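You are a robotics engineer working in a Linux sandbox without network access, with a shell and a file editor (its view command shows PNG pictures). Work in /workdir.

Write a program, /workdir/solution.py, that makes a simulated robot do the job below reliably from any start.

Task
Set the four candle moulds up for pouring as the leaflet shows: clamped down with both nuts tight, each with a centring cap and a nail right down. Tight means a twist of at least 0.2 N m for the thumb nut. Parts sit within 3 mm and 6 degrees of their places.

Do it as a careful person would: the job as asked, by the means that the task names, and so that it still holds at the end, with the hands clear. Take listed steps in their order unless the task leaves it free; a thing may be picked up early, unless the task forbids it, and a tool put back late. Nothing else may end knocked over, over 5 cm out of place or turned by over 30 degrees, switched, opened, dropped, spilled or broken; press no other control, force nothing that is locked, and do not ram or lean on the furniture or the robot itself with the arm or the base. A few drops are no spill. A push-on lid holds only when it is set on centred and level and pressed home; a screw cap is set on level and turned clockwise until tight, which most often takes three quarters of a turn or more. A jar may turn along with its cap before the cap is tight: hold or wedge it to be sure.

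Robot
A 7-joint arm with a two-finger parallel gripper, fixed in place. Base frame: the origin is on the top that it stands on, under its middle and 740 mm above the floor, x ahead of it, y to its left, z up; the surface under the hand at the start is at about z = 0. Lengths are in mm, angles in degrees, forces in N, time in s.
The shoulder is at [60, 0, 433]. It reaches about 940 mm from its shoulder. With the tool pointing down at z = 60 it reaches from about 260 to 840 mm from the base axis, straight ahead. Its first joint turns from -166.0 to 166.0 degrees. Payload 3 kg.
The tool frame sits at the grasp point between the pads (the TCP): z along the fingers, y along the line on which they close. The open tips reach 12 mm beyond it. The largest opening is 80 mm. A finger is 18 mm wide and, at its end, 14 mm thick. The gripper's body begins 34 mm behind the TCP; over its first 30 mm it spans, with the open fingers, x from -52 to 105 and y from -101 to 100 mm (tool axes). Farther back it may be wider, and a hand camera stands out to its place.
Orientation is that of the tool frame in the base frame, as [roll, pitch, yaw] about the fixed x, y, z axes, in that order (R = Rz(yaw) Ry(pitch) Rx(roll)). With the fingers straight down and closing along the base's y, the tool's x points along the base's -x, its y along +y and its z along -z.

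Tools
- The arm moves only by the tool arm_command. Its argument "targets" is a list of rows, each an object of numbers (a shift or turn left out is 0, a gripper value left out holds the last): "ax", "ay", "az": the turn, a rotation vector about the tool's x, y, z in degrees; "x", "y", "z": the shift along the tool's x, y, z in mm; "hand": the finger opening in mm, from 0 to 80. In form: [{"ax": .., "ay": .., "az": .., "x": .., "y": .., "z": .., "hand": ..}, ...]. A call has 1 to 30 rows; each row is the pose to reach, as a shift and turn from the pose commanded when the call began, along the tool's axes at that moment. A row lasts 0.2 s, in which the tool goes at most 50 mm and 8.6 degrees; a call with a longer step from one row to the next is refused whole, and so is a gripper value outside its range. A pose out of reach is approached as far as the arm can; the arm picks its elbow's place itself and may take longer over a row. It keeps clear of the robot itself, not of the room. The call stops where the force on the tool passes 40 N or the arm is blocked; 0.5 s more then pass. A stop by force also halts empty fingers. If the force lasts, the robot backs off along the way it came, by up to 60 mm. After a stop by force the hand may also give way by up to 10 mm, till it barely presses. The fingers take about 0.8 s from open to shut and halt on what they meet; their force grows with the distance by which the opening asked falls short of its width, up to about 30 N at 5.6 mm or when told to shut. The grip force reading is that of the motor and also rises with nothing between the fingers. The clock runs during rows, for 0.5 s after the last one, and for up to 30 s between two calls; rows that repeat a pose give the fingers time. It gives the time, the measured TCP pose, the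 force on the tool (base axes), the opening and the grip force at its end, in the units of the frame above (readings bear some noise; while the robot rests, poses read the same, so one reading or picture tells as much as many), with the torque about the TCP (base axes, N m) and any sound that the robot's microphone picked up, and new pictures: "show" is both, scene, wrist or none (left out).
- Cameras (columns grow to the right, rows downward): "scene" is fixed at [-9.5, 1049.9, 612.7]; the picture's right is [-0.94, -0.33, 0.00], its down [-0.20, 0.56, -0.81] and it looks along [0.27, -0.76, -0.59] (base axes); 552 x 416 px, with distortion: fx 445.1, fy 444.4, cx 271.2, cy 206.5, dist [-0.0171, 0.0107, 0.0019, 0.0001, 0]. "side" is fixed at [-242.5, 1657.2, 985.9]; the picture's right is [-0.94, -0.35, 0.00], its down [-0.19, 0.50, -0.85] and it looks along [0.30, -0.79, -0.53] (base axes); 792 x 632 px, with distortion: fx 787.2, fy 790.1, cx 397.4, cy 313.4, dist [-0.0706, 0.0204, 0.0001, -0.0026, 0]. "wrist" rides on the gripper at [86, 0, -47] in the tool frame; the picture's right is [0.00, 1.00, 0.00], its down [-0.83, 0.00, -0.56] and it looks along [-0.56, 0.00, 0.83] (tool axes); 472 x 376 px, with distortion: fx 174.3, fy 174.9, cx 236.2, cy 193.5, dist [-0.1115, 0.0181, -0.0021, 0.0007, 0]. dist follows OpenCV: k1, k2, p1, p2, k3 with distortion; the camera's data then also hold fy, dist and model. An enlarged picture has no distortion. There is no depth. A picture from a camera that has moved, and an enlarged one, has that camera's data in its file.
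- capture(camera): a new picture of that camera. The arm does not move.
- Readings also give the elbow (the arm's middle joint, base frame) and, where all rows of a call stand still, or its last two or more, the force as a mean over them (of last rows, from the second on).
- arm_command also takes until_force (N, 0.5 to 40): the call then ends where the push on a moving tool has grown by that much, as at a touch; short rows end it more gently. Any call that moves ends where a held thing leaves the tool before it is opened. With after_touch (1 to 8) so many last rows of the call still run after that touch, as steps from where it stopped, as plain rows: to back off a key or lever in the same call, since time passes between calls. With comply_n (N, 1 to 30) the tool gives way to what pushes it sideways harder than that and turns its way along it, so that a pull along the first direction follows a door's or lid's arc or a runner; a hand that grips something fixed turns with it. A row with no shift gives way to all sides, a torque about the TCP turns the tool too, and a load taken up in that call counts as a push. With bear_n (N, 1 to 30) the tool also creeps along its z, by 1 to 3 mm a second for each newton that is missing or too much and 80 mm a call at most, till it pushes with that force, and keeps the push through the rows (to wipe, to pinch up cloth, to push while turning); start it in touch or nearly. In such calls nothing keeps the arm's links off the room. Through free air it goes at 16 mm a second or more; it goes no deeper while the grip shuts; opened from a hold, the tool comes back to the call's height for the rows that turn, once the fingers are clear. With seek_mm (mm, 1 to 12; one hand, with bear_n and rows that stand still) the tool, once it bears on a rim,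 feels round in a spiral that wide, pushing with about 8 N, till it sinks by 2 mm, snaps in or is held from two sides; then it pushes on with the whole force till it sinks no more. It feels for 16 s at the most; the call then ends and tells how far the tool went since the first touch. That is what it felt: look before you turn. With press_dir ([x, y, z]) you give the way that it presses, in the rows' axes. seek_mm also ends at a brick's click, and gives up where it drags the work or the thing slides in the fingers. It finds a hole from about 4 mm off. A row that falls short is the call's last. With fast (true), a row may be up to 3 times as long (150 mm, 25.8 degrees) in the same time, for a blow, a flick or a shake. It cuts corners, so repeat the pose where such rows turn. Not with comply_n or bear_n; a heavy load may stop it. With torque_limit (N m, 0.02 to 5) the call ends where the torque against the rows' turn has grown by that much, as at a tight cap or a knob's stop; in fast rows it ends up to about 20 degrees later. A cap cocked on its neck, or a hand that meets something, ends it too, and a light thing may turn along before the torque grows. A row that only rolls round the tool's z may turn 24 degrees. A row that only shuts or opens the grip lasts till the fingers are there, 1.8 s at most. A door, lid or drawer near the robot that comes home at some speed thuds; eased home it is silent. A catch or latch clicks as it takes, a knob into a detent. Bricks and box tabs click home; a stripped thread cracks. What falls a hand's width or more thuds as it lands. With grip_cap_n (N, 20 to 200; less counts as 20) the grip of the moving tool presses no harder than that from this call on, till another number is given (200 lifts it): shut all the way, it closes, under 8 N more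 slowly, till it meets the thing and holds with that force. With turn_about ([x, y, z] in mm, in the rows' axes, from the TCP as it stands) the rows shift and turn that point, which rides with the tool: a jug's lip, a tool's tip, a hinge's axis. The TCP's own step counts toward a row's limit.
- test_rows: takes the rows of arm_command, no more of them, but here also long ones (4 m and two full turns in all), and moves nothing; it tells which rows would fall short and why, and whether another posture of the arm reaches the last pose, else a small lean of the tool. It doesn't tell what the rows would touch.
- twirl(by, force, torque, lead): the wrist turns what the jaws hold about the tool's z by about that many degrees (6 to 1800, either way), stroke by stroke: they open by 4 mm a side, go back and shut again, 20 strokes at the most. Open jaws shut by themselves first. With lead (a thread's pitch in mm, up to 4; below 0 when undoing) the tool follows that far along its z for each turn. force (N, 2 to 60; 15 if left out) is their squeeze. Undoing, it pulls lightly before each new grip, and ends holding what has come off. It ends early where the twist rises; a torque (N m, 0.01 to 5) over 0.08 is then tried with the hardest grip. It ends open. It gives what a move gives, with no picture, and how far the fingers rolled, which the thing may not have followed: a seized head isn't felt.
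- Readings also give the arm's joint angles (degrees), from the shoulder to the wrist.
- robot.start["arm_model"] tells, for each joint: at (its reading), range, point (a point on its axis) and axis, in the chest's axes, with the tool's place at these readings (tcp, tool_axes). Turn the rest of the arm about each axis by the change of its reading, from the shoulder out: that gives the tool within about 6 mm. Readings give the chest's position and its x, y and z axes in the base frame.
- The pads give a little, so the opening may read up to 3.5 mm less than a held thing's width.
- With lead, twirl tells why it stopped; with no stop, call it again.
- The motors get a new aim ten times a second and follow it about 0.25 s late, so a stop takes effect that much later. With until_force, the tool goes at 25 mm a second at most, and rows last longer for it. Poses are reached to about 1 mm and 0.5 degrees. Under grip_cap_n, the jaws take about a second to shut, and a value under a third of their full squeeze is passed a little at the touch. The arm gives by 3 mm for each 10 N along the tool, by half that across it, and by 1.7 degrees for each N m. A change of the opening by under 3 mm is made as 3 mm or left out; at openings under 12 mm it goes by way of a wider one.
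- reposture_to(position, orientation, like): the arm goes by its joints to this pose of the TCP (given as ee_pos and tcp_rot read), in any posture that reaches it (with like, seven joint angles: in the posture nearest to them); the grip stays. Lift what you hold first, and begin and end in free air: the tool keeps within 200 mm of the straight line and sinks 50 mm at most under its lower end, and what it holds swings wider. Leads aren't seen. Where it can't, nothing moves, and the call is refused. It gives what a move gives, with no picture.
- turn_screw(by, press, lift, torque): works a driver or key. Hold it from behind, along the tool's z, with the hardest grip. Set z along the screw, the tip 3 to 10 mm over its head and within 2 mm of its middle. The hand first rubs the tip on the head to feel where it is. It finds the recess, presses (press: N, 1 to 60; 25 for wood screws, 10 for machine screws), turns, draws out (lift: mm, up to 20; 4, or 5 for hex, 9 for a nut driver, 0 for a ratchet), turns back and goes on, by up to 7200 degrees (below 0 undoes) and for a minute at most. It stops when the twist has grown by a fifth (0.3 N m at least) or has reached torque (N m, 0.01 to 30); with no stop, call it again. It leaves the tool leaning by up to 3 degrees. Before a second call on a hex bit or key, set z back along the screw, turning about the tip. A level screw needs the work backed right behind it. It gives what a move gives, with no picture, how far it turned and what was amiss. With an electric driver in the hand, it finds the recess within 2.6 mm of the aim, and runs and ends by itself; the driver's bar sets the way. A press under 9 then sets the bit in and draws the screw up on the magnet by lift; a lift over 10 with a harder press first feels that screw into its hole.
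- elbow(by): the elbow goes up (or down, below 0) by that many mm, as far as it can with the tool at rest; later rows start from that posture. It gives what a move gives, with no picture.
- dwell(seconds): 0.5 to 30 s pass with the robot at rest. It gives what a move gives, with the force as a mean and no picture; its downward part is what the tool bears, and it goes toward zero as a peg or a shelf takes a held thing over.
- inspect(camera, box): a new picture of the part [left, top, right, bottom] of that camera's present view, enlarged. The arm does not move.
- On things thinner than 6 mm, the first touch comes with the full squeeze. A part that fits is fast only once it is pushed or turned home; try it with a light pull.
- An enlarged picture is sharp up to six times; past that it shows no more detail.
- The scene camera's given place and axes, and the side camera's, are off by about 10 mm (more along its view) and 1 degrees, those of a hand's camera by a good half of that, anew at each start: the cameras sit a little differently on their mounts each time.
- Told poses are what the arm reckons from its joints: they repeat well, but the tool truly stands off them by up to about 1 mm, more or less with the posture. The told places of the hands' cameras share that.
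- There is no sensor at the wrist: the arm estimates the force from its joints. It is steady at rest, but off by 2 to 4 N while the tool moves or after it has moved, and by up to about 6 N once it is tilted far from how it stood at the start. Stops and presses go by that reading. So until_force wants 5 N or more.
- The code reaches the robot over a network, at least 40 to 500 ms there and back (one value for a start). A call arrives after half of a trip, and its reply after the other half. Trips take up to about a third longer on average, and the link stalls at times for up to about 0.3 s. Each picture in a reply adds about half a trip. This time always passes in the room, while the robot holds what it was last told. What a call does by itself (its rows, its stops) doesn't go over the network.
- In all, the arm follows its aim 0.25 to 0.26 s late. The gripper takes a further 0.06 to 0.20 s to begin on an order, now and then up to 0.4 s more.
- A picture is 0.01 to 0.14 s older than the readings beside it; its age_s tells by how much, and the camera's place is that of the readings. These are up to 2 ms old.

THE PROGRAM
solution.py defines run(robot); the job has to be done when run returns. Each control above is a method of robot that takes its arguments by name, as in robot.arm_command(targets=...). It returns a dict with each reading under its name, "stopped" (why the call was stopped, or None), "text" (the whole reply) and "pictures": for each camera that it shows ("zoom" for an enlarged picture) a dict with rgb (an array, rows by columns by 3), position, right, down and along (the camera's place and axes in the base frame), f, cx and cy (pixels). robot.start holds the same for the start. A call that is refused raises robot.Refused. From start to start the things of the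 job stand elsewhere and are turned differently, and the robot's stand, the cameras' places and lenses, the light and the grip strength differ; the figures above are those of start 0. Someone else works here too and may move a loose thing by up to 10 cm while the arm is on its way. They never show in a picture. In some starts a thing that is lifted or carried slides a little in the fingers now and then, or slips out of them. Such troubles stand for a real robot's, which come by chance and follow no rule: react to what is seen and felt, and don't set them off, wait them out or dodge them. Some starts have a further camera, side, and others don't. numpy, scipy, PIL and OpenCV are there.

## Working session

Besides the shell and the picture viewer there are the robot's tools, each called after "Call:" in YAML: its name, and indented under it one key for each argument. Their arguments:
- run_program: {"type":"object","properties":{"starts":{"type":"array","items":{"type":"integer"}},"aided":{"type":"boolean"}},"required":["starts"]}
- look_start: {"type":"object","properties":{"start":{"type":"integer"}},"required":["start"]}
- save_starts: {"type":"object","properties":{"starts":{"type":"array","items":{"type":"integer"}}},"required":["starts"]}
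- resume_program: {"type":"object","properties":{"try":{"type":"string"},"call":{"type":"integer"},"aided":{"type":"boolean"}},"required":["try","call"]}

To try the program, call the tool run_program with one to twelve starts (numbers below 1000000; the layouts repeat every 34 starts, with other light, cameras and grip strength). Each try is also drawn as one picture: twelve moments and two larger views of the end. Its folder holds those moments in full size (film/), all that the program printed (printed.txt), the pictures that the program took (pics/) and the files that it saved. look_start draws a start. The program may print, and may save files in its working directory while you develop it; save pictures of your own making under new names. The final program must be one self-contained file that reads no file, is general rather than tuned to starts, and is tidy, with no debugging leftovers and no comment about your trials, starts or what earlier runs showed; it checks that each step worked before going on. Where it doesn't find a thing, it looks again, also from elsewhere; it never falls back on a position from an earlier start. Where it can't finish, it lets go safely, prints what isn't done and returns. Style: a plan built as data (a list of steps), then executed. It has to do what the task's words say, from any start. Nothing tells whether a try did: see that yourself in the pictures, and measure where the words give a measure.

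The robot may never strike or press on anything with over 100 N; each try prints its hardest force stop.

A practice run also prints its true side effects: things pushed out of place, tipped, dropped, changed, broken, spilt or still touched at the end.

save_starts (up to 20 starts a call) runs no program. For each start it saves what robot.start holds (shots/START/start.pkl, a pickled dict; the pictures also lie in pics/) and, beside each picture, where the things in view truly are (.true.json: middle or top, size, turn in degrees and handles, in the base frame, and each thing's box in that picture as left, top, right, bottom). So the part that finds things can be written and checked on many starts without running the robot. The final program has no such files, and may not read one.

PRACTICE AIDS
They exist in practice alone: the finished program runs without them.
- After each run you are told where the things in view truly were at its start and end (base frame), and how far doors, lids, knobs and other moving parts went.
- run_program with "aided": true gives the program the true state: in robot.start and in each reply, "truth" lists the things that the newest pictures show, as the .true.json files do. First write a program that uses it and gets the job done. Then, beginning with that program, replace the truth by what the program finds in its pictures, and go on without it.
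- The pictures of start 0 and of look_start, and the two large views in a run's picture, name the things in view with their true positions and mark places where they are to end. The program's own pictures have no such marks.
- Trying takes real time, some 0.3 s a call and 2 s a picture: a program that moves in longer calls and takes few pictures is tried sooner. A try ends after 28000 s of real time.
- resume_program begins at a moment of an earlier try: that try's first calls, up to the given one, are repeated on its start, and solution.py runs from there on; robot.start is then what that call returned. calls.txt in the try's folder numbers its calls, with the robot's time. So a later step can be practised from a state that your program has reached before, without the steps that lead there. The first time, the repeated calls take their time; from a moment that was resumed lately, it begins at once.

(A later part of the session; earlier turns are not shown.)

View /workdir/my/sheet1.png

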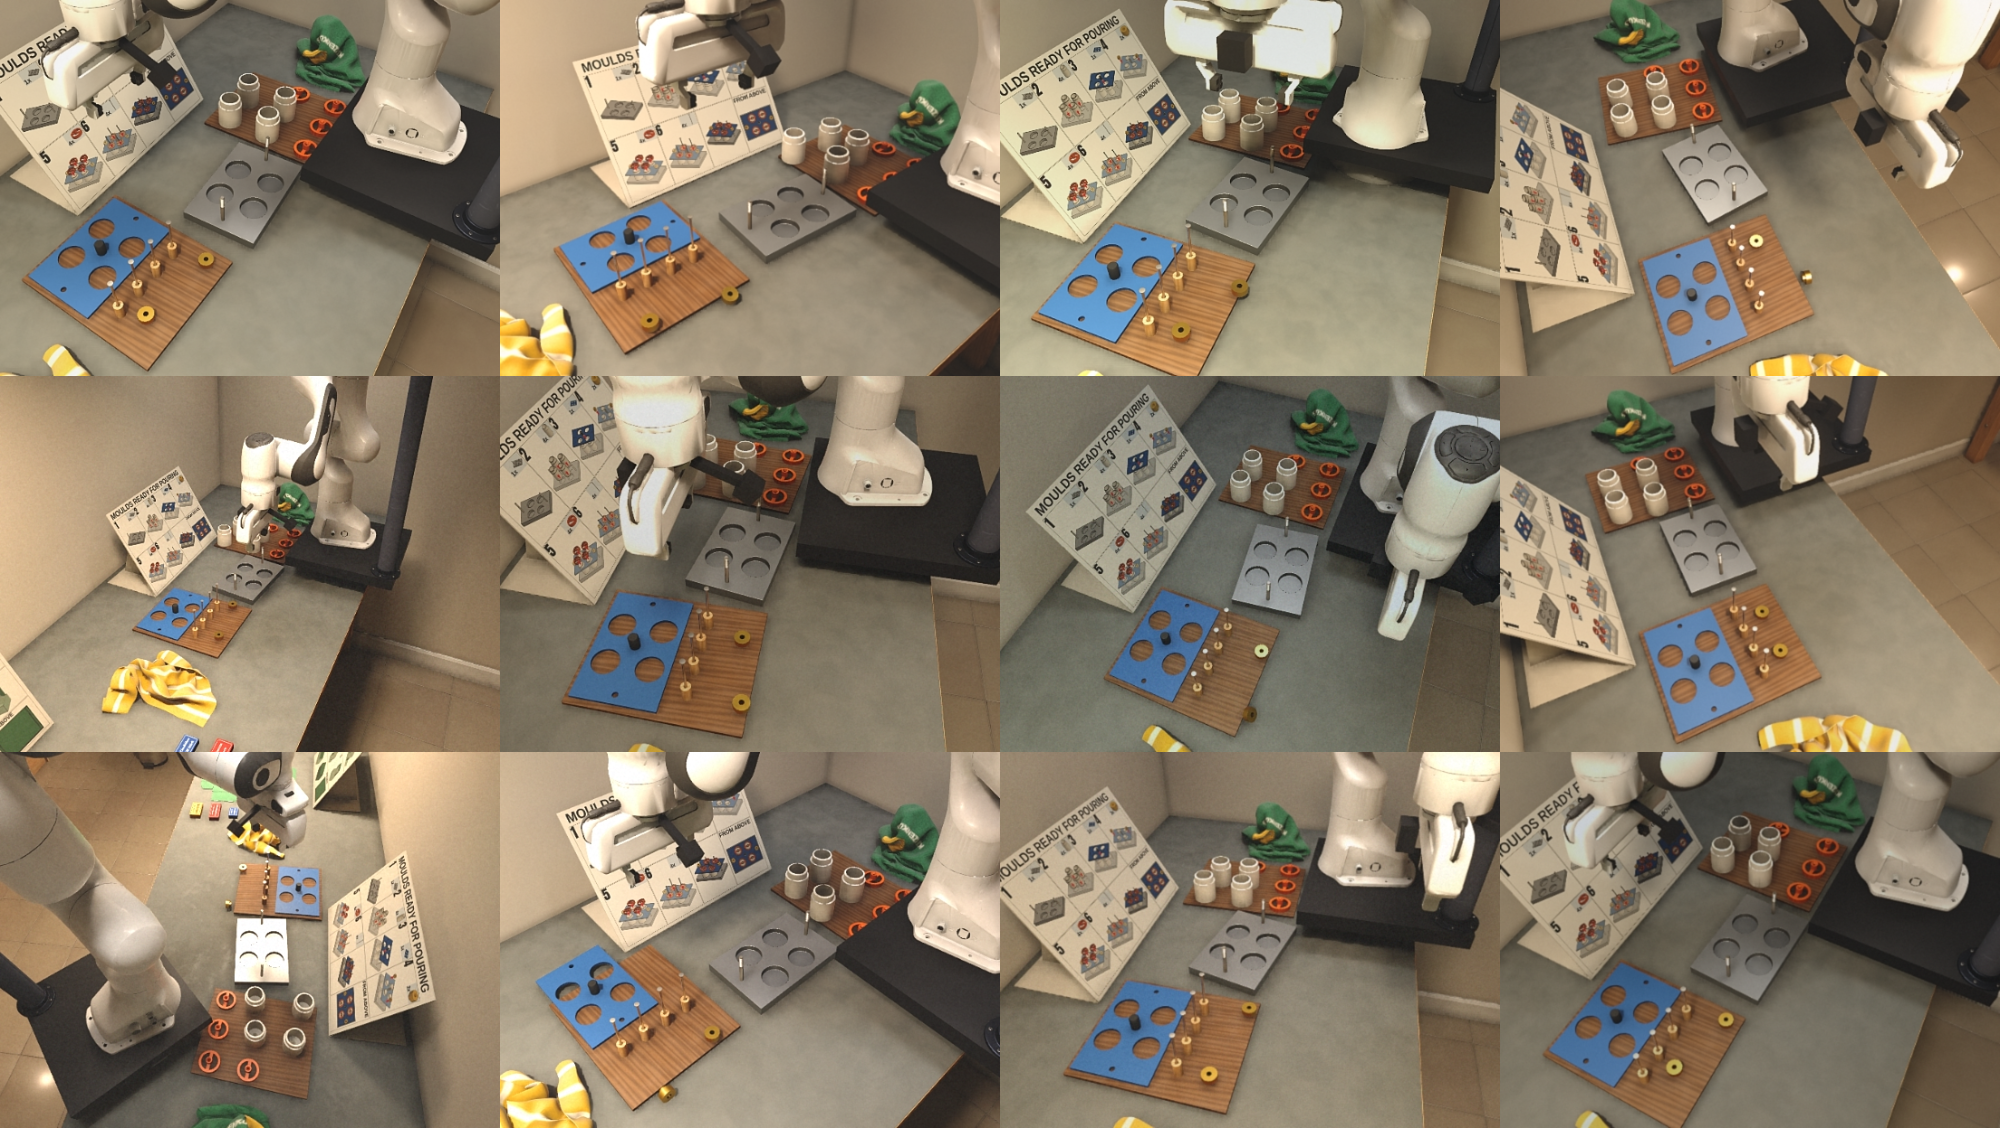

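View /workdir/my/sheet2.png

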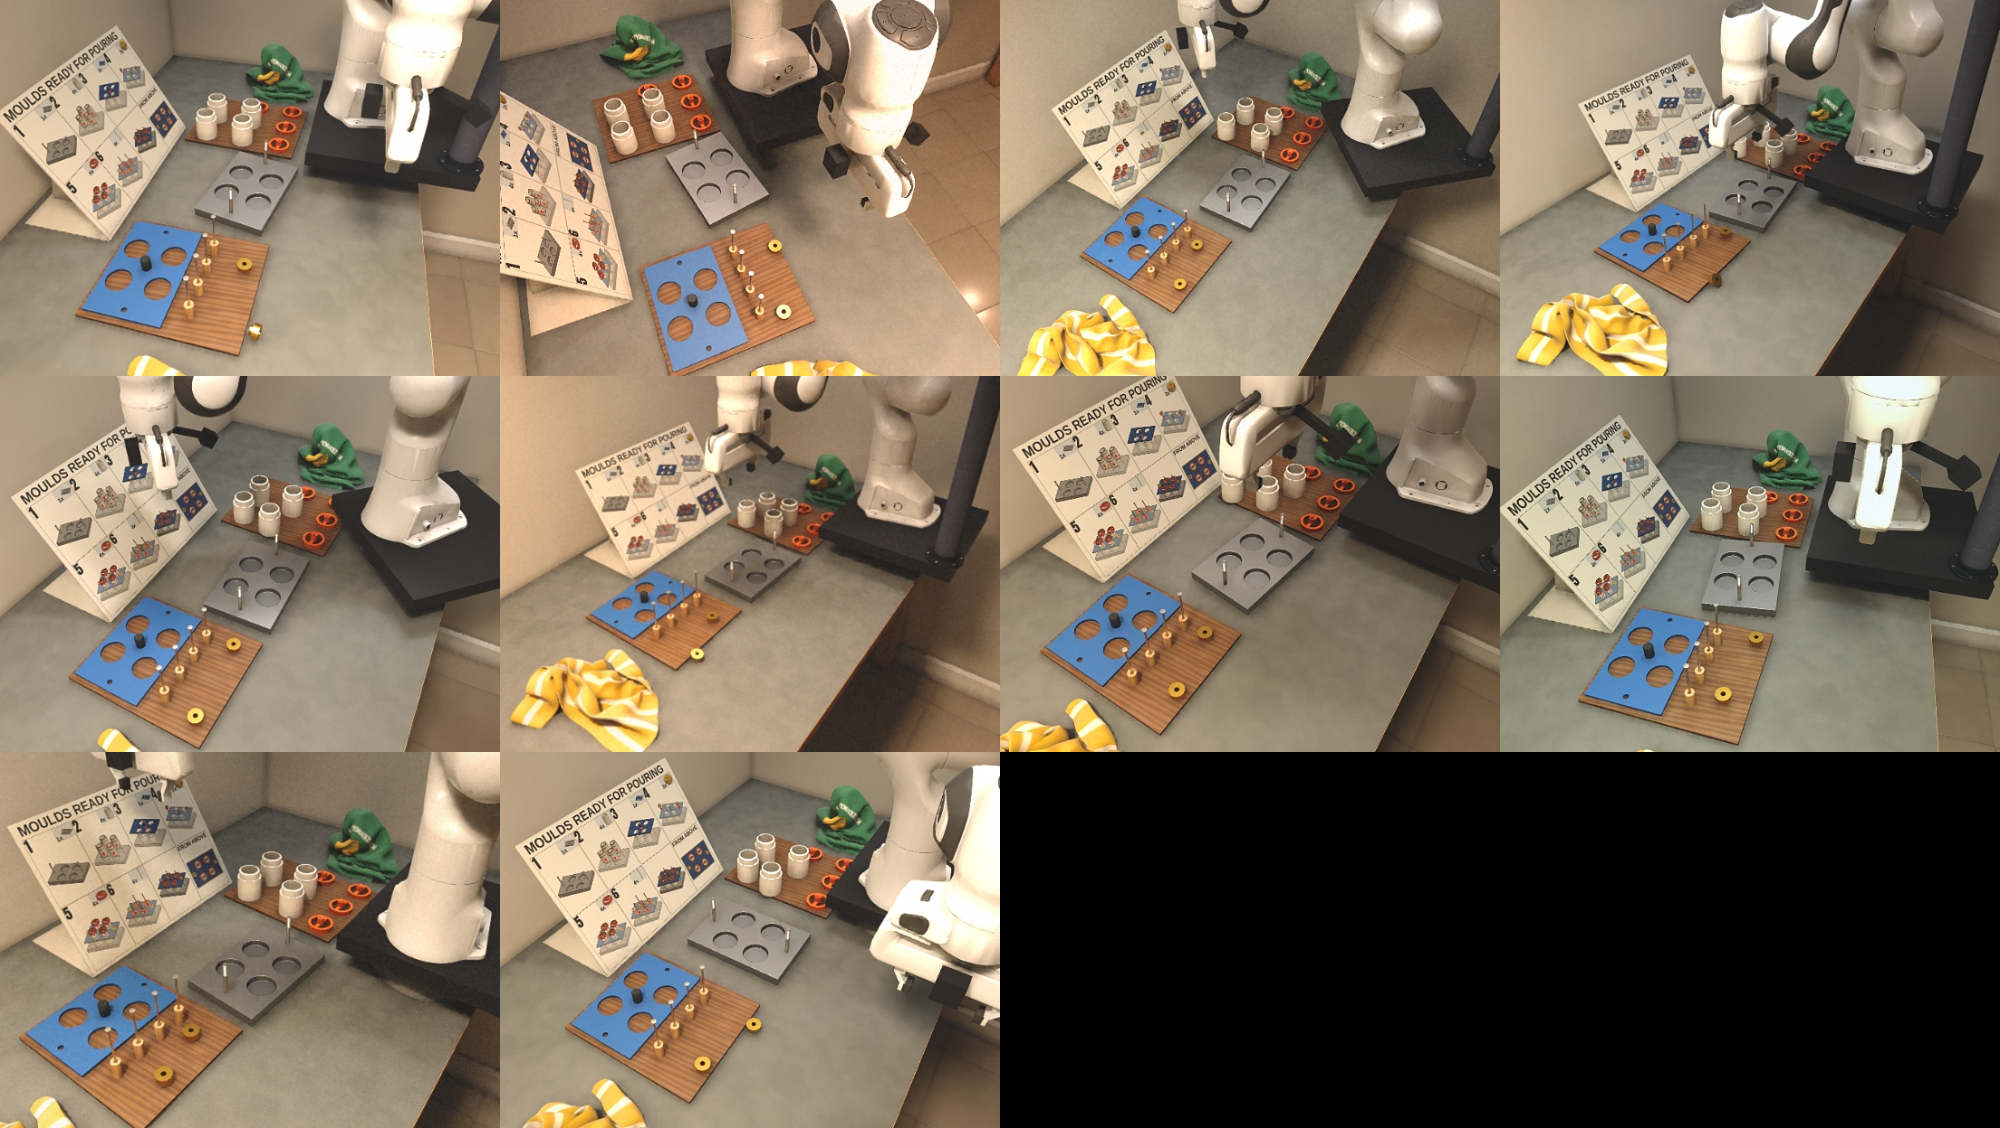

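```bash
cd /workdir && python3 -c "
import pickle,json
for i in range(34):
    d=pickle.load(open(f'shots/{i}/start.pkl','rb'))
    print('==',i,d['ee_pos'],d['tcp_rot'],d['joint angles'],d['chest position'])
    for c,p in d['pictures'].items(): print('  ',c,p['position'],p['f'],p['rgb'].shape)
    t=json.load(open(f'shots/{i}/pics/000_scene.true.json'))['things']
    by={}
    for x in t: by.setdefault(x['name'],[]).append(x)
    for n,l in by.items(): print('  ',n,l[0]['size'],l[0]['foot_top_z'],[(int(x['centre'][0]),int(x['centre'][1]),int(x['yaw'])) for x in l])
" > my/layouts.txt; head -c 29000 my/layouts.txt
```

```text
== 0 [507.4, 236.6, 343.1] [-180.0, 0.0, 180.0] [26.8, -0.5, 1.1, 133.1, 0.0, 47.4, 27.8] [-0.2, -0.0, 432.8]
   scene [  -9.5 1049.9  612.7] 445.1 (416, 552, 3)
   wrist [421.9 236.8 391.1] 174.3 (376, 472, 3)
   side [-242.5 1657.2  985.9] 787.2 (632, 792, 3)
   cooling plate [220.0, 150.0, 86.0] [0.0, 86.0] [(257, 368, -98)]
   single mould [52.0, 52.0, 68.0] [9.0, 77.0] [(297, 179, -91), (311, 97, -7), (392, 177, -91), (390, 95, -91)]
   centring cap [52.0, 52.0, 23.0] [9.0, 32.0] [(202, 182, -91), (200, 100, -91), (198, 18, -91), (293, 15, -91)]
   long nail [9.0, 8.0, 100.0] [9.0, 109.0] [(274, 688, -90), (274, 643, -90), (274, 598, -90), (274, 553, -90)]
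   clamp plate [210.0, 140.0, 32.0] [9.0, 41.0] [(382, 620, -90)]
   thumb nut [27.0, 27.0, 16.0] [9.0, 25.0] [(201, 686, -119), (212, 575, -90)]
== 1 [540.8, -144.1, 247.9] [-180.0, -0.1, -180.0] [-27.3, 9.8, 10.4, 137.0, -3.2, 33.4, -14.3] [0.0, 0.1, 432.8]
   scene [791.1 718.1 621.7] 473.3 (416, 552, 3)
   wrist [ 455.3 -144.   296. ] 174.3 (376, 472, 3)
   side [ 569.7 1168.4 1355.6] 787.2 (632, 792, 3)
   cooling plate [220.0, 150.0, 86.0] [0.0, 86.0] [(436, 89, -133)]
   single mould [52.0, 52.0, 68.0] [9.0, 77.0] [(356, -90, -140), (293, -143, -140), (417, -163, -140), (354, -216, -140)]
   centring cap [52.0, 52.0, 23.0] [9.0, 32.0] [(296, -17, -140), (232, -70, -140), (169, -122, -140), (230, -195, -140)]
   long nail [9.0, 8.0, 100.0] [9.0, 109.0] [(688, 298, -136), (656, 266, -136), (624, 235, -136), (592, 203, -136)]
   clamp plate [210.0, 140.0, 32.0] [9.0, 41.0] [(715, 173, -136)]
   thumb nut [27.0, 27.0, 16.0] [9.0, 25.0] [(633, 353, 2), (528, 243, -143)]
== 2 [-87.9, 324.0, 344.7] [180.0, 0.0, -179.9] [54.0, -51.8, 61.2, 155.9, 49.0, 65.8, 77.1] [-0.0, -0.1, 432.9]
   scene [-273.6  934.6 1073.8] 552.7 (416, 552, 3)
   wrist [-173.5  324.2  392.5] 174.3 (376, 472, 3)
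   side [ 326.4  981.3 1148.4] 787.2 (632, 792, 3)
   cooling plate [220.0, 150.0, 86.0] [0.0, 86.0] [(244, 261, -98)]
   single mould [52.0, 52.0, 68.0] [9.0, 77.0] [(320, 79, -91), (319, -3, -91), (415, 77, -91), (414, -5, -91)]
   centring cap [52.0, 52.0, 23.0] [9.0, 32.0] [(225, 81, -91), (224, -1, -91), (222, -83, -91), (317, -85, -91)]
   long nail [9.0, 8.0, 100.0] [9.0, 109.0] [(274, 588, -90), (274, 543, -90), (274, 498, -90), (274, 453, -90)]
   clamp plate [210.0, 140.0, 32.0] [9.0, 41.0] [(382, 520, -90)]
   thumb nut [27.0, 27.0, 16.0] [9.0, 25.0] [(212, 555, -90), (171, 442, -76)]
== 3 [482.1, 173.6, 284.9] [-180.0, 0.0, 179.9] [22.1, -1.6, 0.3, 145.1, 0.1, 36.6, 22.4] [0.1, 0.1, 432.9]
   scene [-216.3 1088.7  914.6] 552.7 (416, 552, 3)
   wrist [396.8 173.9 332.9] 174.3 (376, 472, 3)
   side [-566.9 1713.7 1459. ] 787.2 (632, 792, 3)
   cooling plate [220.0, 150.0, 86.0] [0.0, 86.0] [(271, 260, -14)]
   single mould [52.0, 52.0, 68.0] [9.0, 77.0] [(321, 75, -96), (312, -7, -96), (415, 64, -96), (406, -17, -96)]
   centring cap [52.0, 52.0, 23.0] [9.0, 32.0] [(226, 86, -96), (217, 4, -96), (208, -77, -96), (302, -88, -96)]
   long nail [9.0, 8.0, 100.0] [9.0, 109.0] [(276, 589, -92), (275, 544, -92), (274, 499, -92), (273, 454, -92)]
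   clamp plate [210.0, 140.0, 32.0] [9.0, 41.0] [(382, 518, -92)]
   thumb nut [27.0, 27.0, 16.0] [9.0, 25.0] [(214, 598, 125), (231, 451, 161)]
== 4 [134.7, 435.1, 330.3] [179.9, 0.0, -179.9] [77.6, -9.6, 2.7, 146.0, 0.7, 43.5, 79.7] [0.3, 0.1, 433.0]
   scene [ 450.6 1078.9 1113. ] 552.7 (416, 552, 3)
   wrist [ 49.  435.  378.2] 174.3 (376, 472, 3)
   side [-157.1 1083.8 1048.2] 787.2 (632, 792, 3)
   cooling plate [220.0, 150.0, 86.0] [0.0, 86.0] [(242, 352, -83)]
   single mould [52.0, 52.0, 68.0] [9.0, 77.0] [(305, 184, -91), (304, 102, -91), (400, 183, -91), (399, 101, -91)]
   centring cap [52.0, 52.0, 23.0] [9.0, 32.0] [(210, 186, -91), (209, 104, -91), (207, 22, -91), (302, 20, -91)]
   long nail [9.0, 8.0, 100.0] [9.0, 109.0] [(272, 678, -88), (273, 633, -88), (275, 588, -88), (276, 543, -88)]
   clamp plate [210.0, 140.0, 32.0] [9.0, 41.0] [(382, 613, -88)]
   thumb nut [27.0, 27.0, 16.0] [9.0, 25.0] [(211, 643, -88), (213, 563, -88)]
== 5 [468.2, 127.7, 277.3] [-179.9, -0.1, 179.9] [28.2, -5.0, -11.0, 150.6, -1.8, 34.4, 18.8] [0.0, 0.1, 433.1]
   scene [ 627.  1052.6  868.6] 552.7 (416, 552, 3)
   wrist [382.6 128.  325.1] 174.3 (376, 472, 3)
   side [1011.3  473.1  671.6] 681.7 (632, 792, 3)
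   cooling plate [220.0, 150.0, 86.0] [0.0, 86.0] [(424, 76, -134)]
   single mould [52.0, 52.0, 68.0] [9.0, 77.0] [(343, -79, -1), (293, -152, -135), (419, -161, -135), (361, -219, -135)]
   centring cap [52.0, 52.0, 23.0] [9.0, 32.0] [(284, -27, -135), (226, -85, -135), (168, -143, -135), (235, -210, -135)]
   long nail [9.0, 8.0, 100.0] [9.0, 109.0] [(681, 294, -133), (650, 261, -133), (620, 227, -133), (590, 194, -133)]
   clamp plate [210.0, 140.0, 32.0] [9.0, 41.0] [(714, 171, -133)]
   thumb nut [27.0, 27.0, 16.0] [9.0, 25.0] [(642, 330, 138), (530, 230, 106)]
== 6 [268.7, 332.3, 297.9] [-180.0, 0.0, 180.0] [56.0, -13.7, 1.9, 156.2, 0.8, 37.5, 57.3] [0.0, -0.1, 433.1]
   scene [-497.7 1199.1 1248.7] 552.7 (416, 552, 3)
   wrist [183.1 332.6 345.8] 174.3 (376, 472, 3)
   side [ 66.  869.  748.3] 664.0 (632, 792, 3)
   cooling plate [220.0, 150.0, 86.0] [0.0, 86.0] [(239, 245, -91)]
   single mould [52.0, 52.0, 68.0] [9.0, 77.0] [(315, 82, -90), (315, 0, -90), (410, 82, -90), (410, 0, -90)]
   centring cap [52.0, 52.0, 23.0] [9.0, 32.0] [(220, 82, -90), (220, 0, -90), (220, -82, -90), (315, -82, -90)]
   long nail [9.0, 8.0, 100.0] [9.0, 109.0] [(274, 588, -90), (274, 543, -90), (274, 498, -90), (274, 453, -90)]
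   clamp plate [210.0, 140.0, 32.0] [9.0, 41.0] [(382, 520, -90)]
   thumb nut [27.0, 27.0, 16.0] [-5.0, 30.0] [(166, 604, 96), (170, 458, 168)]
== 7 [135.7, 401.2, 338.2] [-179.9, 0.0, -180.0] [77.5, -16.2, 1.8, 151.3, 0.8, 44.9, 78.8] [0.1, -0.1, 433.0]
   scene [272.6 890.2 778. ] 478.0 (416, 552, 3)
   wrist [ 50.1 401.5 386.1] 174.3 (376, 472, 3)
   side [ -95.7  524.6 1321. ] 787.2 (632, 792, 3)
   cooling plate [220.0, 150.0, 86.0] [0.0, 86.0] [(244, 265, -84)]
   single mould [52.0, 52.0, 68.0] [9.0, 77.0] [(310, 85, -95), (303, 4, -95), (405, 78, -95), (398, -4, -95)]
   centring cap [52.0, 52.0, 23.0] [9.0, 32.0] [(215, 93, -95), (209, 11, -95), (202, -71, -95), (334, -73, -175)]
   long nail [9.0, 8.0, 100.0] [9.0, 109.0] [(273, 594, -87), (275, 549, -87), (278, 504, -87), (280, 459, -87)]
   clamp plate [210.0, 140.0, 32.0] [9.0, 41.0] [(384, 531, -87)]
   thumb nut [27.0, 27.0, 16.0] [9.0, 25.0] [(224, 597, -136), (193, 428, -84)]
== 8 [485.9, 277.1, 319.8] [180.0, 0.0, -179.9] [32.8, 2.2, 0.3, 133.9, 0.0, 44.0, 33.0] [-0.1, 0.1, 433.1]
   scene [-99.6 697.5 857.6] 454.6 (416, 552, 3)
   wrist [400.4 277.4 367.6] 174.3 (376, 472, 3)
   side [-400.4 1040.5 1452.9] 787.2 (632, 792, 3)
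   cooling plate [220.0, 150.0, 86.0] [0.0, 86.0] [(243, 304, -88)]
   single mould [52.0, 52.0, 68.0] [9.0, 77.0] [(315, 132, -90), (315, 50, -90), (428, 149, -33), (410, 50, -90)]
   centring cap [52.0, 52.0, 23.0] [9.0, 32.0] [(220, 132, -90), (220, 50, -90), (220, -32, -90), (315, -32, -90)]
   long nail [9.0, 8.0, 100.0] [9.0, 109.0] [(274, 638, -90), (274, 593, -90), (274, 548, -90), (274, 503, -90)]
   clamp plate [210.0, 140.0, 32.0] [9.0, 41.0] [(382, 570, -90)]
   thumb nut [27.0, 27.0, 16.0] [9.0, 25.0] [(206, 646, -122), (165, 475, 84)]
== 9 [448.5, 334.3, 338.9] [-179.9, 0.0, -179.9] [39.9, 1.0, 0.8, 132.1, -0.1, 47.0, 40.7] [-0.2, -0.0, 432.9]
   scene [-35.4 704.  818.6] 496.1 (416, 552, 3)
   wrist [363.  334.5 386.8] 174.3 (376, 472, 3)
   side [-283.5 1137.4 1378.1] 787.2 (632, 792, 3)
   cooling plate [220.0, 150.0, 86.0] [0.0, 86.0] [(260, 210, -90)]
   single mould [52.0, 52.0, 68.0] [9.0, 77.0] [(321, 39, -93), (316, -43, -93), (415, 33, -93), (411, -49, -93)]
   centring cap [52.0, 52.0, 23.0] [9.0, 32.0] [(226, 44, -93), (221, -37, -93), (216, -119, -93), (311, -125, -93)]
   long nail [9.0, 8.0, 100.0] [9.0, 109.0] [(277, 545, -92), (276, 500, -92), (274, 455, -92), (273, 410, -92)]
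   clamp plate [210.0, 140.0, 32.0] [9.0, 41.0] [(383, 473, -92)]
   thumb nut [27.0, 27.0, 16.0] [9.0, 25.0] [(221, 543, -8), (211, 434, -92)]
== 10 [-58.3, 533.6, 248.0] [180.0, 0.0, 180.0] [127.2, 17.2, -24.5, 127.8, 11.7, 37.1, 94.2] [0.1, 0.1, 432.9]
   scene [ 67.2 775.1 864.9] 502.3 (416, 552, 3)
   wrist [-143.7  534.   296.3] 174.3 (376, 472, 3)
   side [-409.  1049.  1451.5] 787.2 (632, 792, 3)
   cooling plate [220.0, 150.0, 86.0] [0.0, 86.0] [(252, 272, -88)]
   single mould [52.0, 52.0, 68.0] [9.0, 77.0] [(341, 83, 179), (314, -13, -94), (415, 61, -94), (409, -20, -94)]
   centring cap [52.0, 52.0, 23.0] [9.0, 32.0] [(226, 76, -94), (220, -6, -94), (213, -87, -94), (327, -88, 77)]
   long nail [9.0, 8.0, 100.0] [9.0, 109.0] [(274, 588, -90), (274, 543, -90), (274, 498, -90), (274, 453, -90)]
   clamp plate [210.0, 140.0, 32.0] [9.0, 41.0] [(382, 520, -90)]
   thumb nut [27.0, 27.0, 16.0] [9.0, 25.0] [(181, 568, 63), (212, 475, -90)]
== 11 [112.9, 528.7, 263.6] [-180.0, 0.0, 180.0] [84.4, 11.7, -0.1, 131.0, 0.0, 37.4, 84.3] [-0.2, -0.2, 432.9]
   scene [ 423.5  987.1 1028.6] 552.7 (416, 552, 3)
   wrist [ 27.  528.8 311.7] 174.3 (376, 472, 3)
   side [-480.4 1955.2  982.5] 787.2 (632, 792, 3)
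   cooling plate [220.0, 150.0, 86.0] [0.0, 86.0] [(262, 158, -90)]
   single mould [52.0, 52.0, 68.0] [9.0, 77.0] [(304, -16, -94), (299, -98, -94), (399, -23, -94), (377, -108, -26)]
   centring cap [52.0, 52.0, 23.0] [9.0, 32.0] [(209, -10, -94), (204, -92, -94), (199, -174, -94), (293, -180, -94)]
   long nail [9.0, 8.0, 100.0] [9.0, 109.0] [(274, 488, -90), (274, 443, -90), (274, 398, -90), (274, 353, -90)]
   clamp plate [210.0, 140.0, 32.0] [9.0, 41.0] [(388, 394, -87)]
   thumb nut [27.0, 27.0, 16.0] [-2.0, 22.0] [(170, 498, 28), (209, 326, 41)]
== 12 [381.9, 400.3, 293.6] [180.0, 0.0, -180.0] [51.1, 5.7, 0.1, 133.8, 0.0, 40.5, 51.2] [-0.1, 0.0, 433.0]
   scene [-69.6 793.1 755.9] 527.3 (416, 552, 3)
   wrist [296.1 400.4 341.5] 174.3 (376, 472, 3)
   side [-437.8 1439.2 1007. ] 787.2 (632, 792, 3)
   cooling plate [220.0, 150.0, 86.0] [0.0, 86.0] [(242, 253, -87)]
   single mould [52.0, 52.0, 68.0] [9.0, 77.0] [(288, 86, -89), (290, 4, -89), (383, 89, -89), (385, 7, -89)]
   centring cap [52.0, 52.0, 23.0] [9.0, 32.0] [(193, 84, -89), (195, 2, -89), (197, -80, -89), (292, -78, -89)]
   long nail [9.0, 8.0, 100.0] [9.0, 109.0] [(277, 584, -92), (275, 539, -92), (274, 494, -92), (272, 449, -92)]
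   clamp plate [210.0, 140.0, 32.0] [9.0, 41.0] [(382, 513, -92)]
   thumb nut [27.0, 27.0, 16.0] [9.0, 25.0] [(237, 568, 115), (214, 433, -37)]
== 13 [226.7, 469.0, 339.9] [-180.0, 0.0, -180.0] [70.2, -1.5, 0.2, 134.9, 0.0, 46.5, 70.4] [-0.1, -0.1, 433.0]
   scene [-272.6  810.6  626.5] 543.2 (416, 552, 3)
   wrist [141.1 469.3 387.8] 174.3 (376, 472, 3)
   side [-295.3 1557.7 1017.7] 787.2 (632, 792, 3)
   cooling plate [220.0, 150.0, 86.0] [0.0, 86.0] [(264, 294, -93)]
   single mould [52.0, 52.0, 68.0] [9.0, 77.0] [(295, 130, -89), (315, 44, -93), (408, 148, -105), (391, 49, -89)]
   centring cap [52.0, 52.0, 23.0] [9.0, 32.0] [(200, 128, -89), (201, 46, -89), (202, -36, -89), (297, -34, -89)]
   long nail [9.0, 8.0, 100.0] [9.0, 109.0] [(274, 638, -90), (274, 593, -90), (274, 548, -90), (274, 503, -90)]
   clamp plate [210.0, 140.0, 32.0] [9.0, 41.0] [(382, 570, -90)]
   thumb nut [27.0, 27.0, 16.0] [9.0, 25.0] [(196, 633, 27), (170, 504, -152)]
== 14 [424.3, -132.1, 351.7] [-180.0, -0.1, 180.0] [-4.2, -22.3, -16.1, 153.9, -8.1, 48.0, -13.7] [-0.1, 0.0, 433.3]
   scene [932.5  68.6 631.6] 543.1 (416, 552, 3)
   wrist [ 338.8 -132.   399.7] 174.3 (376, 472, 3)
   side [1528.9  294.9 1025.9] 787.2 (632, 792, 3)
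   cooling plate [220.0, 150.0, 86.0] [0.0, 86.0] [(264, -195, 173)]
   single mould [52.0, 52.0, 68.0] [9.0, 77.0] [(82, -264, 177), (0, -260, 177), (77, -359, 177), (-4, -355, 177)]
   centring cap [52.0, 52.0, 23.0] [9.0, 32.0] [(86, -169, 177), (4, -165, 177), (-78, -162, 177), (-82, -257, 177)]
   long nail [9.0, 8.0, 100.0] [9.0, 109.0] [(588, -224, -180), (543, -224, -180), (498, -224, -180), (453, -224, -180)]
   clamp plate [210.0, 140.0, 32.0] [9.0, 41.0] [(520, -332, 180)]
   thumb nut [27.0, 27.0, 16.0] [9.0, 25.0] [(577, -179, -44), (471, -131, -80)]
== 15 [58.9, 513.6, 321.8] [-180.0, 0.0, 180.0] [90.2, 2.7, 0.0, 132.7, 0.0, 44.5, 90.1] [0.0, -0.0, 433.0]
   scene [389.  786.4 825.2] 469.9 (416, 552, 3)
   wrist [-26.9 513.8 369.7] 174.3 (376, 472, 3)
   side [-266.8 1164.8 1394.3] 787.2 (632, 792, 3)
   cooling plate [220.0, 150.0, 86.0] [0.0, 86.0] [(247, 265, -80)]
   single mould [52.0, 52.0, 68.0] [9.0, 77.0] [(304, 77, -96), (295, -5, -96), (398, 67, -96), (389, -15, -96)]
   centring cap [52.0, 52.0, 23.0] [9.0, 32.0] [(209, 87, -96), (200, 6, -96), (192, -76, -96), (286, -86, -96)]
   long nail [9.0, 8.0, 100.0] [9.0, 109.0] [(274, 588, -90), (274, 543, -90), (274, 498, -90), (274, 453, -90)]
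   clamp plate [210.0, 140.0, 32.0] [9.0, 41.0] [(382, 520, -90)]
   thumb nut [27.0, 27.0, 16.0] [-5.0, 30.0] [(164, 566, -101), (226, 462, -105)]
== 16 [158.5, 422.7, 275.1] [-179.9, 0.0, -179.9] [73.1, -3.6, 3.9, 149.5, 0.4, 34.3, 76.5] [0.0, 0.1, 432.9]
   scene [-302.3 1521.3  999.1] 552.7 (416, 552, 3)
   wrist [ 73.  422.9 322.7] 174.3 (376, 472, 3)
   side [508.3 937.8 616.7] 683.7 (632, 792, 3)
   cooling plate [220.0, 150.0, 86.0] [0.0, 86.0] [(253, 263, -96)]
   single mould [52.0, 52.0, 68.0] [9.0, 77.0] [(317, 89, -92), (315, 7, -92), (431, 92, 28), (410, 5, -92)]
   centring cap [52.0, 52.0, 23.0] [9.0, 32.0] [(222, 92, -92), (220, 10, -92), (218, -72, -92), (313, -75, -92)]
   long nail [9.0, 8.0, 100.0] [9.0, 109.0] [(274, 588, -90), (274, 543, -90), (274, 498, -90), (274, 453, -90)]
   clamp plate [210.0, 140.0, 32.0] [9.0, 41.0] [(382, 520, -90)]
   thumb nut [27.0, 27.0, 16.0] [9.0, 25.0] [(211, 567, -98), (237, 424, 84)]
== 17 [289.2, 410.8, 295.0] [-180.0, 0.0, -179.9] [60.6, -0.8, 0.2, 142.1, 0.0, 38.8, 60.7] [-0.0, -0.1, 432.9]
   scene [113.1 829.7 690.2] 540.5 (416, 552, 3)
   wrist [203.7 411.1 343.1] 174.3 (376, 472, 3)
   side [-435.2 1554.5  567.9] 787.2 (632, 792, 3)
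   cooling plate [220.0, 150.0, 86.0] [0.0, 86.0] [(250, 169, -98)]
   single mould [52.0, 52.0, 68.0] [9.0, 77.0] [(310, -20, -97), (300, -101, -97), (404, -31, -97), (395, -112, -97)]
   centring cap [52.0, 52.0, 23.0] [9.0, 32.0] [(216, -9, -97), (206, -90, -97), (196, -171, -97), (291, -183, -97)]
   long nail [9.0, 8.0, 100.0] [9.0, 109.0] [(274, 488, -90), (274, 443, -90), (274, 398, -90), (274, 353, -90)]
   clamp plate [210.0, 140.0, 32.0] [9.0, 41.0] [(382, 420, -90)]
   thumb nut [27.0, 27.0, 16.0] [9.0, 25.0] [(190, 490, -151), (212, 375, -90)]
== 18 [4.6, 397.4, 246.2] [-179.9, -0.1, 179.8] [63.7, -4.7, 35.2, 155.9, 6.1, 28.2, 93.7] [-0.1, 0.0, 432.9]
   scene [ 66.9 803.9 812.1] 478.0 (416, 552, 3)
   wrist [-81.1 397.9 294.3] 174.3 (376, 472, 3)
   side [ 335.6 1329.6 1366.4] 787.2 (632, 792, 3)
   cooling plate [220.0, 150.0, 86.0] [0.0, 86.0] [(239, 264, -82)]
   single mould [52.0, 52.0, 68.0] [9.0, 77.0] [(315, 91, -161), (315, -3, -89), (408, 81, -89), (410, -1, -89)]
   centring cap [52.0, 52.0, 23.0] [9.0, 32.0] [(218, 76, -89), (220, -6, -89), (222, -88, -89), (317, -85, -89)]
   long nail [9.0, 8.0, 100.0] [9.0, 109.0] [(274, 588, -90), (274, 543, -90), (274, 498, -90), (274, 453, -90)]
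   clamp plate [210.0, 140.0, 32.0] [9.0, 41.0] [(382, 520, -90)]
   thumb nut [27.0, 27.0, 16.0] [-7.0, 31.0] [(172, 590, 79), (195, 470, 111)]
== 19 [185.0, 406.9, 336.2] [-180.0, 0.0, -180.0] [71.5, -12.9, 1.4, 148.4, 0.5, 44.5, 72.6] [-0.1, -0.0, 433.1]
   scene [431.  856.4 758. ] 470.7 (416, 552, 3)
   wrist [ 99.4 407.3 384. ] 174.3 (376, 472, 3)
   side [-160.2 1034.4 1004.1] 787.2 (632, 792, 3)
   cooling plate [220.0, 150.0, 86.0] [0.0, 86.0] [(260, 260, -90)]
   single mould [52.0, 52.0, 68.0] [9.0, 77.0] [(322, 94, -60), (315, 0, -90), (410, 82, -90), (410, 0, -90)]
   centring cap [52.0, 52.0, 23.0] [9.0, 32.0] [(220, 82, -90), (220, 0, -90), (220, -82, -90), (315, -82, -90)]
   long nail [9.0, 8.0, 100.0] [9.0, 109.0] [(274, 588, -90), (274, 543, -90), (274, 498, -90), (274, 453, -90)]
   clamp plate [210.0, 140.0, 32.0] [9.0, 41.0] [(382, 520, -90)]
   thumb nut [27.0, 27.0, 16.0] [9.0, 25.0] [(229, 563, 177), (223, 473, 146)]
== 20 [479.7, 75.2, 328.7] [180.0, 0.1, 180.0] [7.9, -12.0, 2.3, 148.8, 0.7, 43.0, 9.6] [-0.1, 0.0, 432.9]
   scene [  42.  -414.8  850. ] 378.3 (416, 552, 3)
   wrist [394.   75.1 376.3] 174.3 (376, 472, 3)
   side [814.9 701.3 345.3] 764.7 (632, 792, 3)
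   cooling plate [220.0, 150.0, 86.0] [0.0, 86.0] [(394, -16, -129)]
   single mould [52.0, 52.0, 68.0] [9.0, 77.0] [(271, -139, -88), (216, -208, -140), (356, -229, -70), (276, -281, -140)]
   centring cap [52.0, 52.0, 23.0] [9.0, 32.0] [(218, -83, -140), (155, -135, -140), (92, -188, -140), (153, -261, -140)]
   long nail [9.0, 8.0, 100.0] [9.0, 109.0] [(611, 216, -134), (580, 184, -134), (548, 152, -134), (517, 120, -134)]
   clamp plate [210.0, 140.0, 32.0] [9.0, 41.0] [(640, 92, -134)]
   thumb nut [27.0, 27.0, 16.0] [9.0, 25.0] [(556, 284, -60), (423, 186, -136)]
== 21 [354.9, 429.7, 281.5] [-180.0, 0.0, 180.0] [55.0, 8.2, 0.5, 132.7, -0.1, 39.2, 55.6] [0.0, -0.2, 433.0]
   scene [-200.3  732.7  737.6] 528.4 (416, 552, 3)
   wrist [269.6 429.7 329.4] 174.3 (376, 472, 3)
   side [-168.  1311.3 1332.3] 787.2 (632, 792, 3)
   cooling plate [220.0, 150.0, 86.0] [0.0, 86.0] [(257, 261, -89)]
   single mould [52.0, 52.0, 68.0] [9.0, 77.0] [(286, 90, 7), (282, -6, -90), (377, 76, -90), (377, -6, -90)]
   centring cap [52.0, 52.0, 23.0] [9.0, 32.0] [(187, 76, -90), (187, -6, -90), (187, -88, -90), (282, -88, -90)]
   long nail [9.0, 8.0, 100.0] [9.0, 109.0] [(276, 600, -89), (277, 555, -89), (278, 510, -89), (279, 465, -89)]
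   clamp plate [210.0, 140.0, 32.0] [9.0, 41.0] [(425, 571, -178)]
   thumb nut [27.0, 27.0, 16.0] [-5.0, 30.0] [(167, 590, -89), (199, 469, -128)]
== 22 [-50.6, 407.0, 318.7] [-180.0, 0.1, -179.9] [58.3, -16.7, 48.1, 149.5, 18.0, 43.3, 91.8] [-0.0, -0.1, 433.0]
   scene [ 61.8 962.  632.4] 487.6 (416, 552, 3)
   wrist [-136.3  407.3  366.4] 174.3 (376, 472, 3)
   side [ -73.4 1586.1 1025.6] 787.2 (632, 792, 3)
   cooling plate [220.0, 150.0, 86.0] [0.0, 86.0] [(247, 257, -102)]
   single mould [52.0, 52.0, 68.0] [9.0, 77.0] [(302, 80, -88), (304, -1, -88), (397, 83, -88), (378, 6, -71)]
   centring cap [52.0, 52.0, 23.0] [9.0, 32.0] [(207, 78, -88), (209, -4, -88), (212, -86, -88), (307, -83, -88)]
   long nail [9.0, 8.0, 100.0] [9.0, 109.0] [(273, 583, -90), (273, 538, -90), (273, 493, -90), (273, 448, -90)]
   clamp plate [210.0, 140.0, 32.0] [9.0, 41.0] [(381, 515, -90)]
   thumb nut [27.0, 27.0, 16.0] [9.0, 25.0] [(221, 581, -145), (194, 430, 161)]
== 23 [422.8, 352.5, 284.4] [180.0, 0.1, 180.0] [43.4, 5.6, 0.8, 135.7, -0.2, 38.6, 44.4] [-0.1, 0.1, 432.9]
   scene [-22.3 785.5 816.8] 552.7 (416, 552, 3)
   wrist [337.  352.9 332.1] 174.3 (376, 472, 3)
   side [-374.6 1503.5 1004.6] 787.2 (632, 792, 3)
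   cooling plate [220.0, 150.0, 86.0] [0.0, 86.0] [(245, 257, -92)]
   single mould [52.0, 52.0, 68.0] [9.0, 77.0] [(315, 82, -90), (333, 2, 50), (410, 82, -90), (410, 0, -90)]
   centring cap [52.0, 52.0, 23.0] [9.0, 32.0] [(220, 82, -90), (220, 0, -90), (220, -82, -90), (347, -80, -163)]
   long nail [9.0, 8.0, 100.0] [9.0, 109.0] [(274, 588, -90), (274, 543, -90), (274, 498, -90), (274, 453, -90)]
   clamp plate [210.0, 140.0, 32.0] [9.0, 41.0] [(382, 520, -90)]
   thumb nut [27.0, 27.0, 16.0] [9.0, 25.0] [(239, 551, 1), (206, 432, 167)]
== 24 [12.0, 402.4, 274.3] [-179.9, 0.0, -179.9] [55.0, -10.7, 43.8, 154.4, 13.2, 34.2, 87.2] [-0.1, 0.1, 433.1]
   scene [ 92.2 959.5 634.9] 465.4 (416, 552, 3)
   wrist [-73.4 402.4 322. ] 174.3 (376, 472, 3)
   side [ -10.5 1437.5 1231.6] 787.2 (632, 792, 3)
   cooling plate [220.0, 150.0, 86.0] [0.0, 86.0] [(256, 262, -100)]
   single mould [52.0, 52.0, 68.0] [9.0, 77.0] [(319, 80, -92), (316, -2, -92), (414, 77, -92), (411, -5, -92)]
   centring cap [52.0, 52.0, 23.0] [9.0, 32.0] [(224, 84, -92), (221, 2, -92), (218, -80, -92), (313, -84, -92)]
   long nail [9.0, 8.0, 100.0] [9.0, 109.0] [(274, 588, -90), (274, 543, -90), (274, 498, -90), (274, 453, -90)]
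   clamp plate [210.0, 140.0, 32.0] [9.0, 41.0] [(382, 520, -90)]
   thumb nut [27.0, 27.0, 16.0] [-5.0, 30.0] [(165, 592, -98), (212, 475, -90)]
== 25 [93.4, 470.9, 267.8] [-180.0, 0.0, -180.0] [84.8, 2.9, 1.1, 142.6, -0.1, 34.5, 86.0] [-0.0, -0.0, 432.9]
   scene [399.6 778.  795.9] 482.9 (416, 552, 3)
   wrist [  8.  471.2 315.5] 174.3 (376, 472, 3)
   side [-52.7 983.1 374. ] 783.1 (632, 792, 3)
   cooling plate [220.0, 150.0, 86.0] [0.0, 86.0] [(242, 202, -81)]
   single mould [52.0, 52.0, 68.0] [9.0, 77.0] [(315, 32, -90), (315, -50, -90), (410, 32, -90), (410, -50, -90)]
   centring cap [52.0, 52.0, 23.0] [9.0, 32.0] [(220, 32, -90), (220, -50, -90), (220, -132, -90), (315, -132, -90)]
   long nail [9.0, 8.0, 100.0] [9.0, 109.0] [(274, 538, -90), (274, 493, -90), (274, 448, -90), (274, 403, -90)]
   clamp plate [210.0, 140.0, 32.0] [9.0, 41.0] [(382, 470, -90)]
   thumb nut [27.0, 27.0, 16.0] [9.0, 25.0] [(232, 552, 65), (191, 421, 119)]
== 26 [489.3, -70.1, 325.0] [180.0, 0.0, -180.0] [11.6, -10.7, -21.2, 147.3, -5.7, 42.8, -5.0] [-0.0, -0.0, 433.0]
   scene [623.2 955.9 986.4] 552.7 (416, 552, 3)
   wrist [403.7 -69.8 372.8] 174.3 (376, 472, 3)
   side [ 832.  1822.9 1290.1] 787.2 (632, 792, 3)
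   cooling plate [220.0, 150.0, 86.0] [0.0, 86.0] [(415, 81, -133)]
   single mould [52.0, 52.0, 68.0] [9.0, 77.0] [(338, -83, -133), (283, -144, -133), (423, -151, -22), (353, -208, -133)]
   centring cap [52.0, 52.0, 23.0] [9.0, 32.0] [(269, -19, -133), (213, -79, -133), (157, -140, -133), (227, -204, -133)]
   long nail [9.0, 8.0, 100.0] [9.0, 109.0] [(681, 293, -135), (649, 261, -135), (617, 229, -135), (585, 197, -135)]
   clamp plate [210.0, 140.0, 32.0] [9.0, 41.0] [(709, 168, -135)]
   thumb nut [27.0, 27.0, 16.0] [9.0, 25.0] [(623, 334, 96), (570, 236, 26)]
== 27 [202.7, 395.1, 255.1] [179.9, 0.0, 180.0] [67.6, -2.7, 2.5, 152.5, 0.2, 30.1, 70.0] [0.1, -0.0, 433.1]
   scene [-311.1 1139.3  771.8] 552.7 (416, 552, 3)
   wrist [117.3 395.2 303.1] 174.3 (376, 472, 3)
   side [-730.2 1801.9 1213.7] 787.2 (632, 792, 3)
   cooling plate [220.0, 150.0, 86.0] [0.0, 86.0] [(262, 264, -82)]
   single mould [52.0, 52.0, 68.0] [9.0, 77.0] [(315, 82, -90), (315, 0, -90), (434, 95, 25), (410, 0, -90)]
   centring cap [52.0, 52.0, 23.0] [9.0, 32.0] [(220, 82, -90), (220, 0, -90), (220, -82, -90), (315, -82, -90)]
   long nail [9.0, 8.0, 100.0] [9.0, 109.0] [(274, 588, -90), (274, 543, -90), (274, 498, -90), (274, 453, -90)]
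   clamp plate [210.0, 140.0, 32.0] [9.0, 41.0] [(382, 520, -90)]
   thumb nut [27.0, 27.0, 16.0] [-7.0, 30.0] [(170, 559, -24), (238, 425, -47)]
== 28 [533.7, -77.8, 258.0] [180.0, 0.0, -180.0] [-47.4, 6.8, 37.4, 141.1, -7.5, 33.7, -4.0] [0.2, -0.2, 433.0]
   scene [578.2 639.3 706. ] 493.4 (416, 552, 3)
   wrist [448.1 -77.6 305.7] 174.3 (376, 472, 3)
   side [ 785.6 1215.9 1138.9] 787.2 (632, 792, 3)
   cooling plate [220.0, 150.0, 86.0] [0.0, 86.0] [(373, 10, -133)]
   single mould [52.0, 52.0, 68.0] [9.0, 77.0] [(292, -156, -160), (212, -209, -137), (337, -221, -137), (277, -278, -137)]
   centring cap [52.0, 52.0, 23.0] [9.0, 32.0] [(206, -83, -137), (147, -140, -137), (87, -196, -137), (152, -265, -137)]
   long nail [9.0, 8.0, 100.0] [9.0, 109.0] [(610, 222, -135), (578, 190, -135), (546, 158, -135), (514, 126, -135)]
   clamp plate [210.0, 140.0, 32.0] [9.0, 41.0] [(638, 97, -135)]
   thumb nut [27.0, 27.0, 16.0] [9.0, 25.0] [(570, 274, 145), (471, 155, 79)]
== 29 [264.0, 406.9, 294.9] [-179.9, 0.2, -179.7] [60.7, -3.1, 2.7, 145.0, -0.1, 38.2, 63.2] [-0.0, 0.0, 433.1]
   scene [-332.2 1232.2  773.9] 552.7 (416, 552, 3)
   wrist [178.4 406.4 342.8] 174.3 (376, 472, 3)
   side [-290.8 1169.2 1455.7] 787.2 (632, 792, 3)
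   cooling plate [220.0, 150.0, 86.0] [0.0, 86.0] [(250, 364, -93)]
   single mould [52.0, 52.0, 68.0] [9.0, 77.0] [(305, 186, -92), (303, 104, -92), (400, 183, -92), (378, 107, -172)]
   centring cap [52.0, 52.0, 23.0] [9.0, 32.0] [(210, 188, -92), (208, 106, -92), (206, 24, -92), (301, 22, -92)]
   long nail [9.0, 8.0, 100.0] [9.0, 109.0] [(278, 697, -91), (278, 652, -91), (277, 607, -91), (277, 562, -91)]
   clamp plate [210.0, 140.0, 32.0] [9.0, 41.0] [(385, 627, -91)]
   thumb nut [27.0, 27.0, 16.0] [-2.0, 22.0] [(173, 691, 117), (215, 584, -91)]
== 30 [168.1, 456.1, 347.9] [-180.0, 0.0, 180.0] [72.9, -6.9, 3.7, 140.0, 0.6, 47.0, 76.2] [-0.1, -0.1, 433.0]
   scene [-104.7  935.4  720.5] 528.7 (416, 552, 3)
   wrist [ 82.5 456.3 395.8] 174.3 (376, 472, 3)
   side [-411.7 1433.9 1189.2] 787.2 (632, 792, 3)
   cooling plate [220.0, 150.0, 86.0] [0.0, 86.0] [(260, 356, -96)]
   single mould [52.0, 52.0, 68.0] [9.0, 77.0] [(343, 177, -61), (315, 100, -90), (428, 198, 146), (410, 100, -90)]
   centring cap [52.0, 52.0, 23.0] [9.0, 32.0] [(220, 182, -90), (220, 100, -90), (220, 18, -90), (315, 18, -90)]
   long nail [9.0, 8.0, 100.0] [9.0, 109.0] [(272, 702, -89), (273, 657, -89), (274, 612, -89), (275, 567, -89)]
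   clamp plate [210.0, 140.0, 32.0] [9.0, 41.0] [(381, 635, -89)]
   thumb nut [27.0, 27.0, 16.0] [9.0, 25.0] [(198, 678, 95), (230, 562, 155)]
== 31 [52.4, 411.0, 346.9] [180.0, 0.0, 180.0] [61.7, -19.1, 29.8, 150.1, 12.7, 47.4, 81.4] [0.1, 0.1, 433.1]
   scene [ 87.1 894.6 640.8] 493.4 (416, 552, 3)
   wrist [-33.1 411.1 395.1] 174.3 (376, 472, 3)
   side [ 422.2 1276.9 1353.1] 787.2 (632, 792, 3)
   cooling plate [220.0, 150.0, 86.0] [0.0, 86.0] [(276, 197, 97)]
   single mould [52.0, 52.0, 68.0] [9.0, 77.0] [(315, 32, -90), (315, -50, -90), (410, 32, -90), (410, -50, -90)]
   centring cap [52.0, 52.0, 23.0] [9.0, 32.0] [(220, 32, -90), (220, -50, -90), (220, -132, -90), (301, -123, -25)]
   long nail [9.0, 8.0, 100.0] [9.0, 109.0] [(279, 529, -91), (278, 484, -91), (277, 439, -91), (277, 394, -91)]
   clamp plate [210.0, 140.0, 32.0] [9.0, 41.0] [(386, 458, -91)]
   thumb nut [27.0, 27.0, 16.0] [9.0, 25.0] [(231, 508, 173), (208, 377, -155)]
== 32 [264.4, -449.5, 327.1] [180.0, 0.0, 180.0] [-65.0, -0.8, -0.6, 136.3, 0.0, 44.5, -65.5] [-0.2, 0.1, 432.9]
   scene [809.5 166.1 631.8] 552.7 (416, 552, 3)
   wrist [ 178.8 -449.4  375. ] 174.3 (376, 472, 3)
   side [1366.4  537.4  972.6] 787.2 (632, 792, 3)
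   cooling plate [220.0, 150.0, 86.0] [0.0, 86.0] [(224, -243, 177)]
   single mould [52.0, 52.0, 68.0] [9.0, 77.0] [(22, -301, 74), (-56, -314, 178), (22, -412, 178), (-60, -409, 178)]
   centring cap [52.0, 52.0, 23.0] [9.0, 32.0] [(30, -223, 178), (-52, -219, 178), (-134, -216, 178), (-138, -311, 178)]
   long nail [9.0, 8.0, 100.0] [9.0, 109.0] [(538, -274, -180), (493, -274, -180), (448, -274, -180), (403, -274, -180)]
   clamp plate [210.0, 140.0, 32.0] [9.0, 41.0] [(470, -382, 180)]
   thumb nut [27.0, 27.0, 16.0] [9.0, 25.0] [(505, -212, 180), (418, -236, 27)]
== 33 [447.8, 147.0, 268.5] [-180.0, 0.0, 179.9] [18.1, -5.6, 2.7, 153.2, 0.5, 32.4, 20.5] [-0.0, 0.1, 433.0]
   scene [879.1 119.2 726.5] 525.4 (416, 552, 3)
   wrist [362.3 147.4 316.4] 174.3 (376, 472, 3)
   side [1415.6  346.9 1198.4] 787.2 (632, 792, 3)
   cooling plate [220.0, 150.0, 86.0] [0.0, 86.0] [(269, -244, 91)]
   single mould [52.0, 52.0, 68.0] [9.0, 77.0] [(97, -291, -1), (0, -267, 180), (82, -363, 180), (0, -362, 180)]
   centring cap [52.0, 52.0, 23.0] [9.0, 32.0] [(82, -173, 180), (0, -172, 180), (-81, -172, 180), (-82, -267, 180)]
   long nail [9.0, 8.0, 100.0] [9.0, 109.0] [(589, -227, -179), (544, -228, -179), (499, -228, -179), (454, -229, -179)]
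   clamp plate [210.0, 140.0, 32.0] [9.0, 41.0] [(523, -336, -179)]
   thumb nut [27.0, 27.0, 16.0] [9.0, 25.0] [(573, -149, -164), (454, -121, -115)]
```

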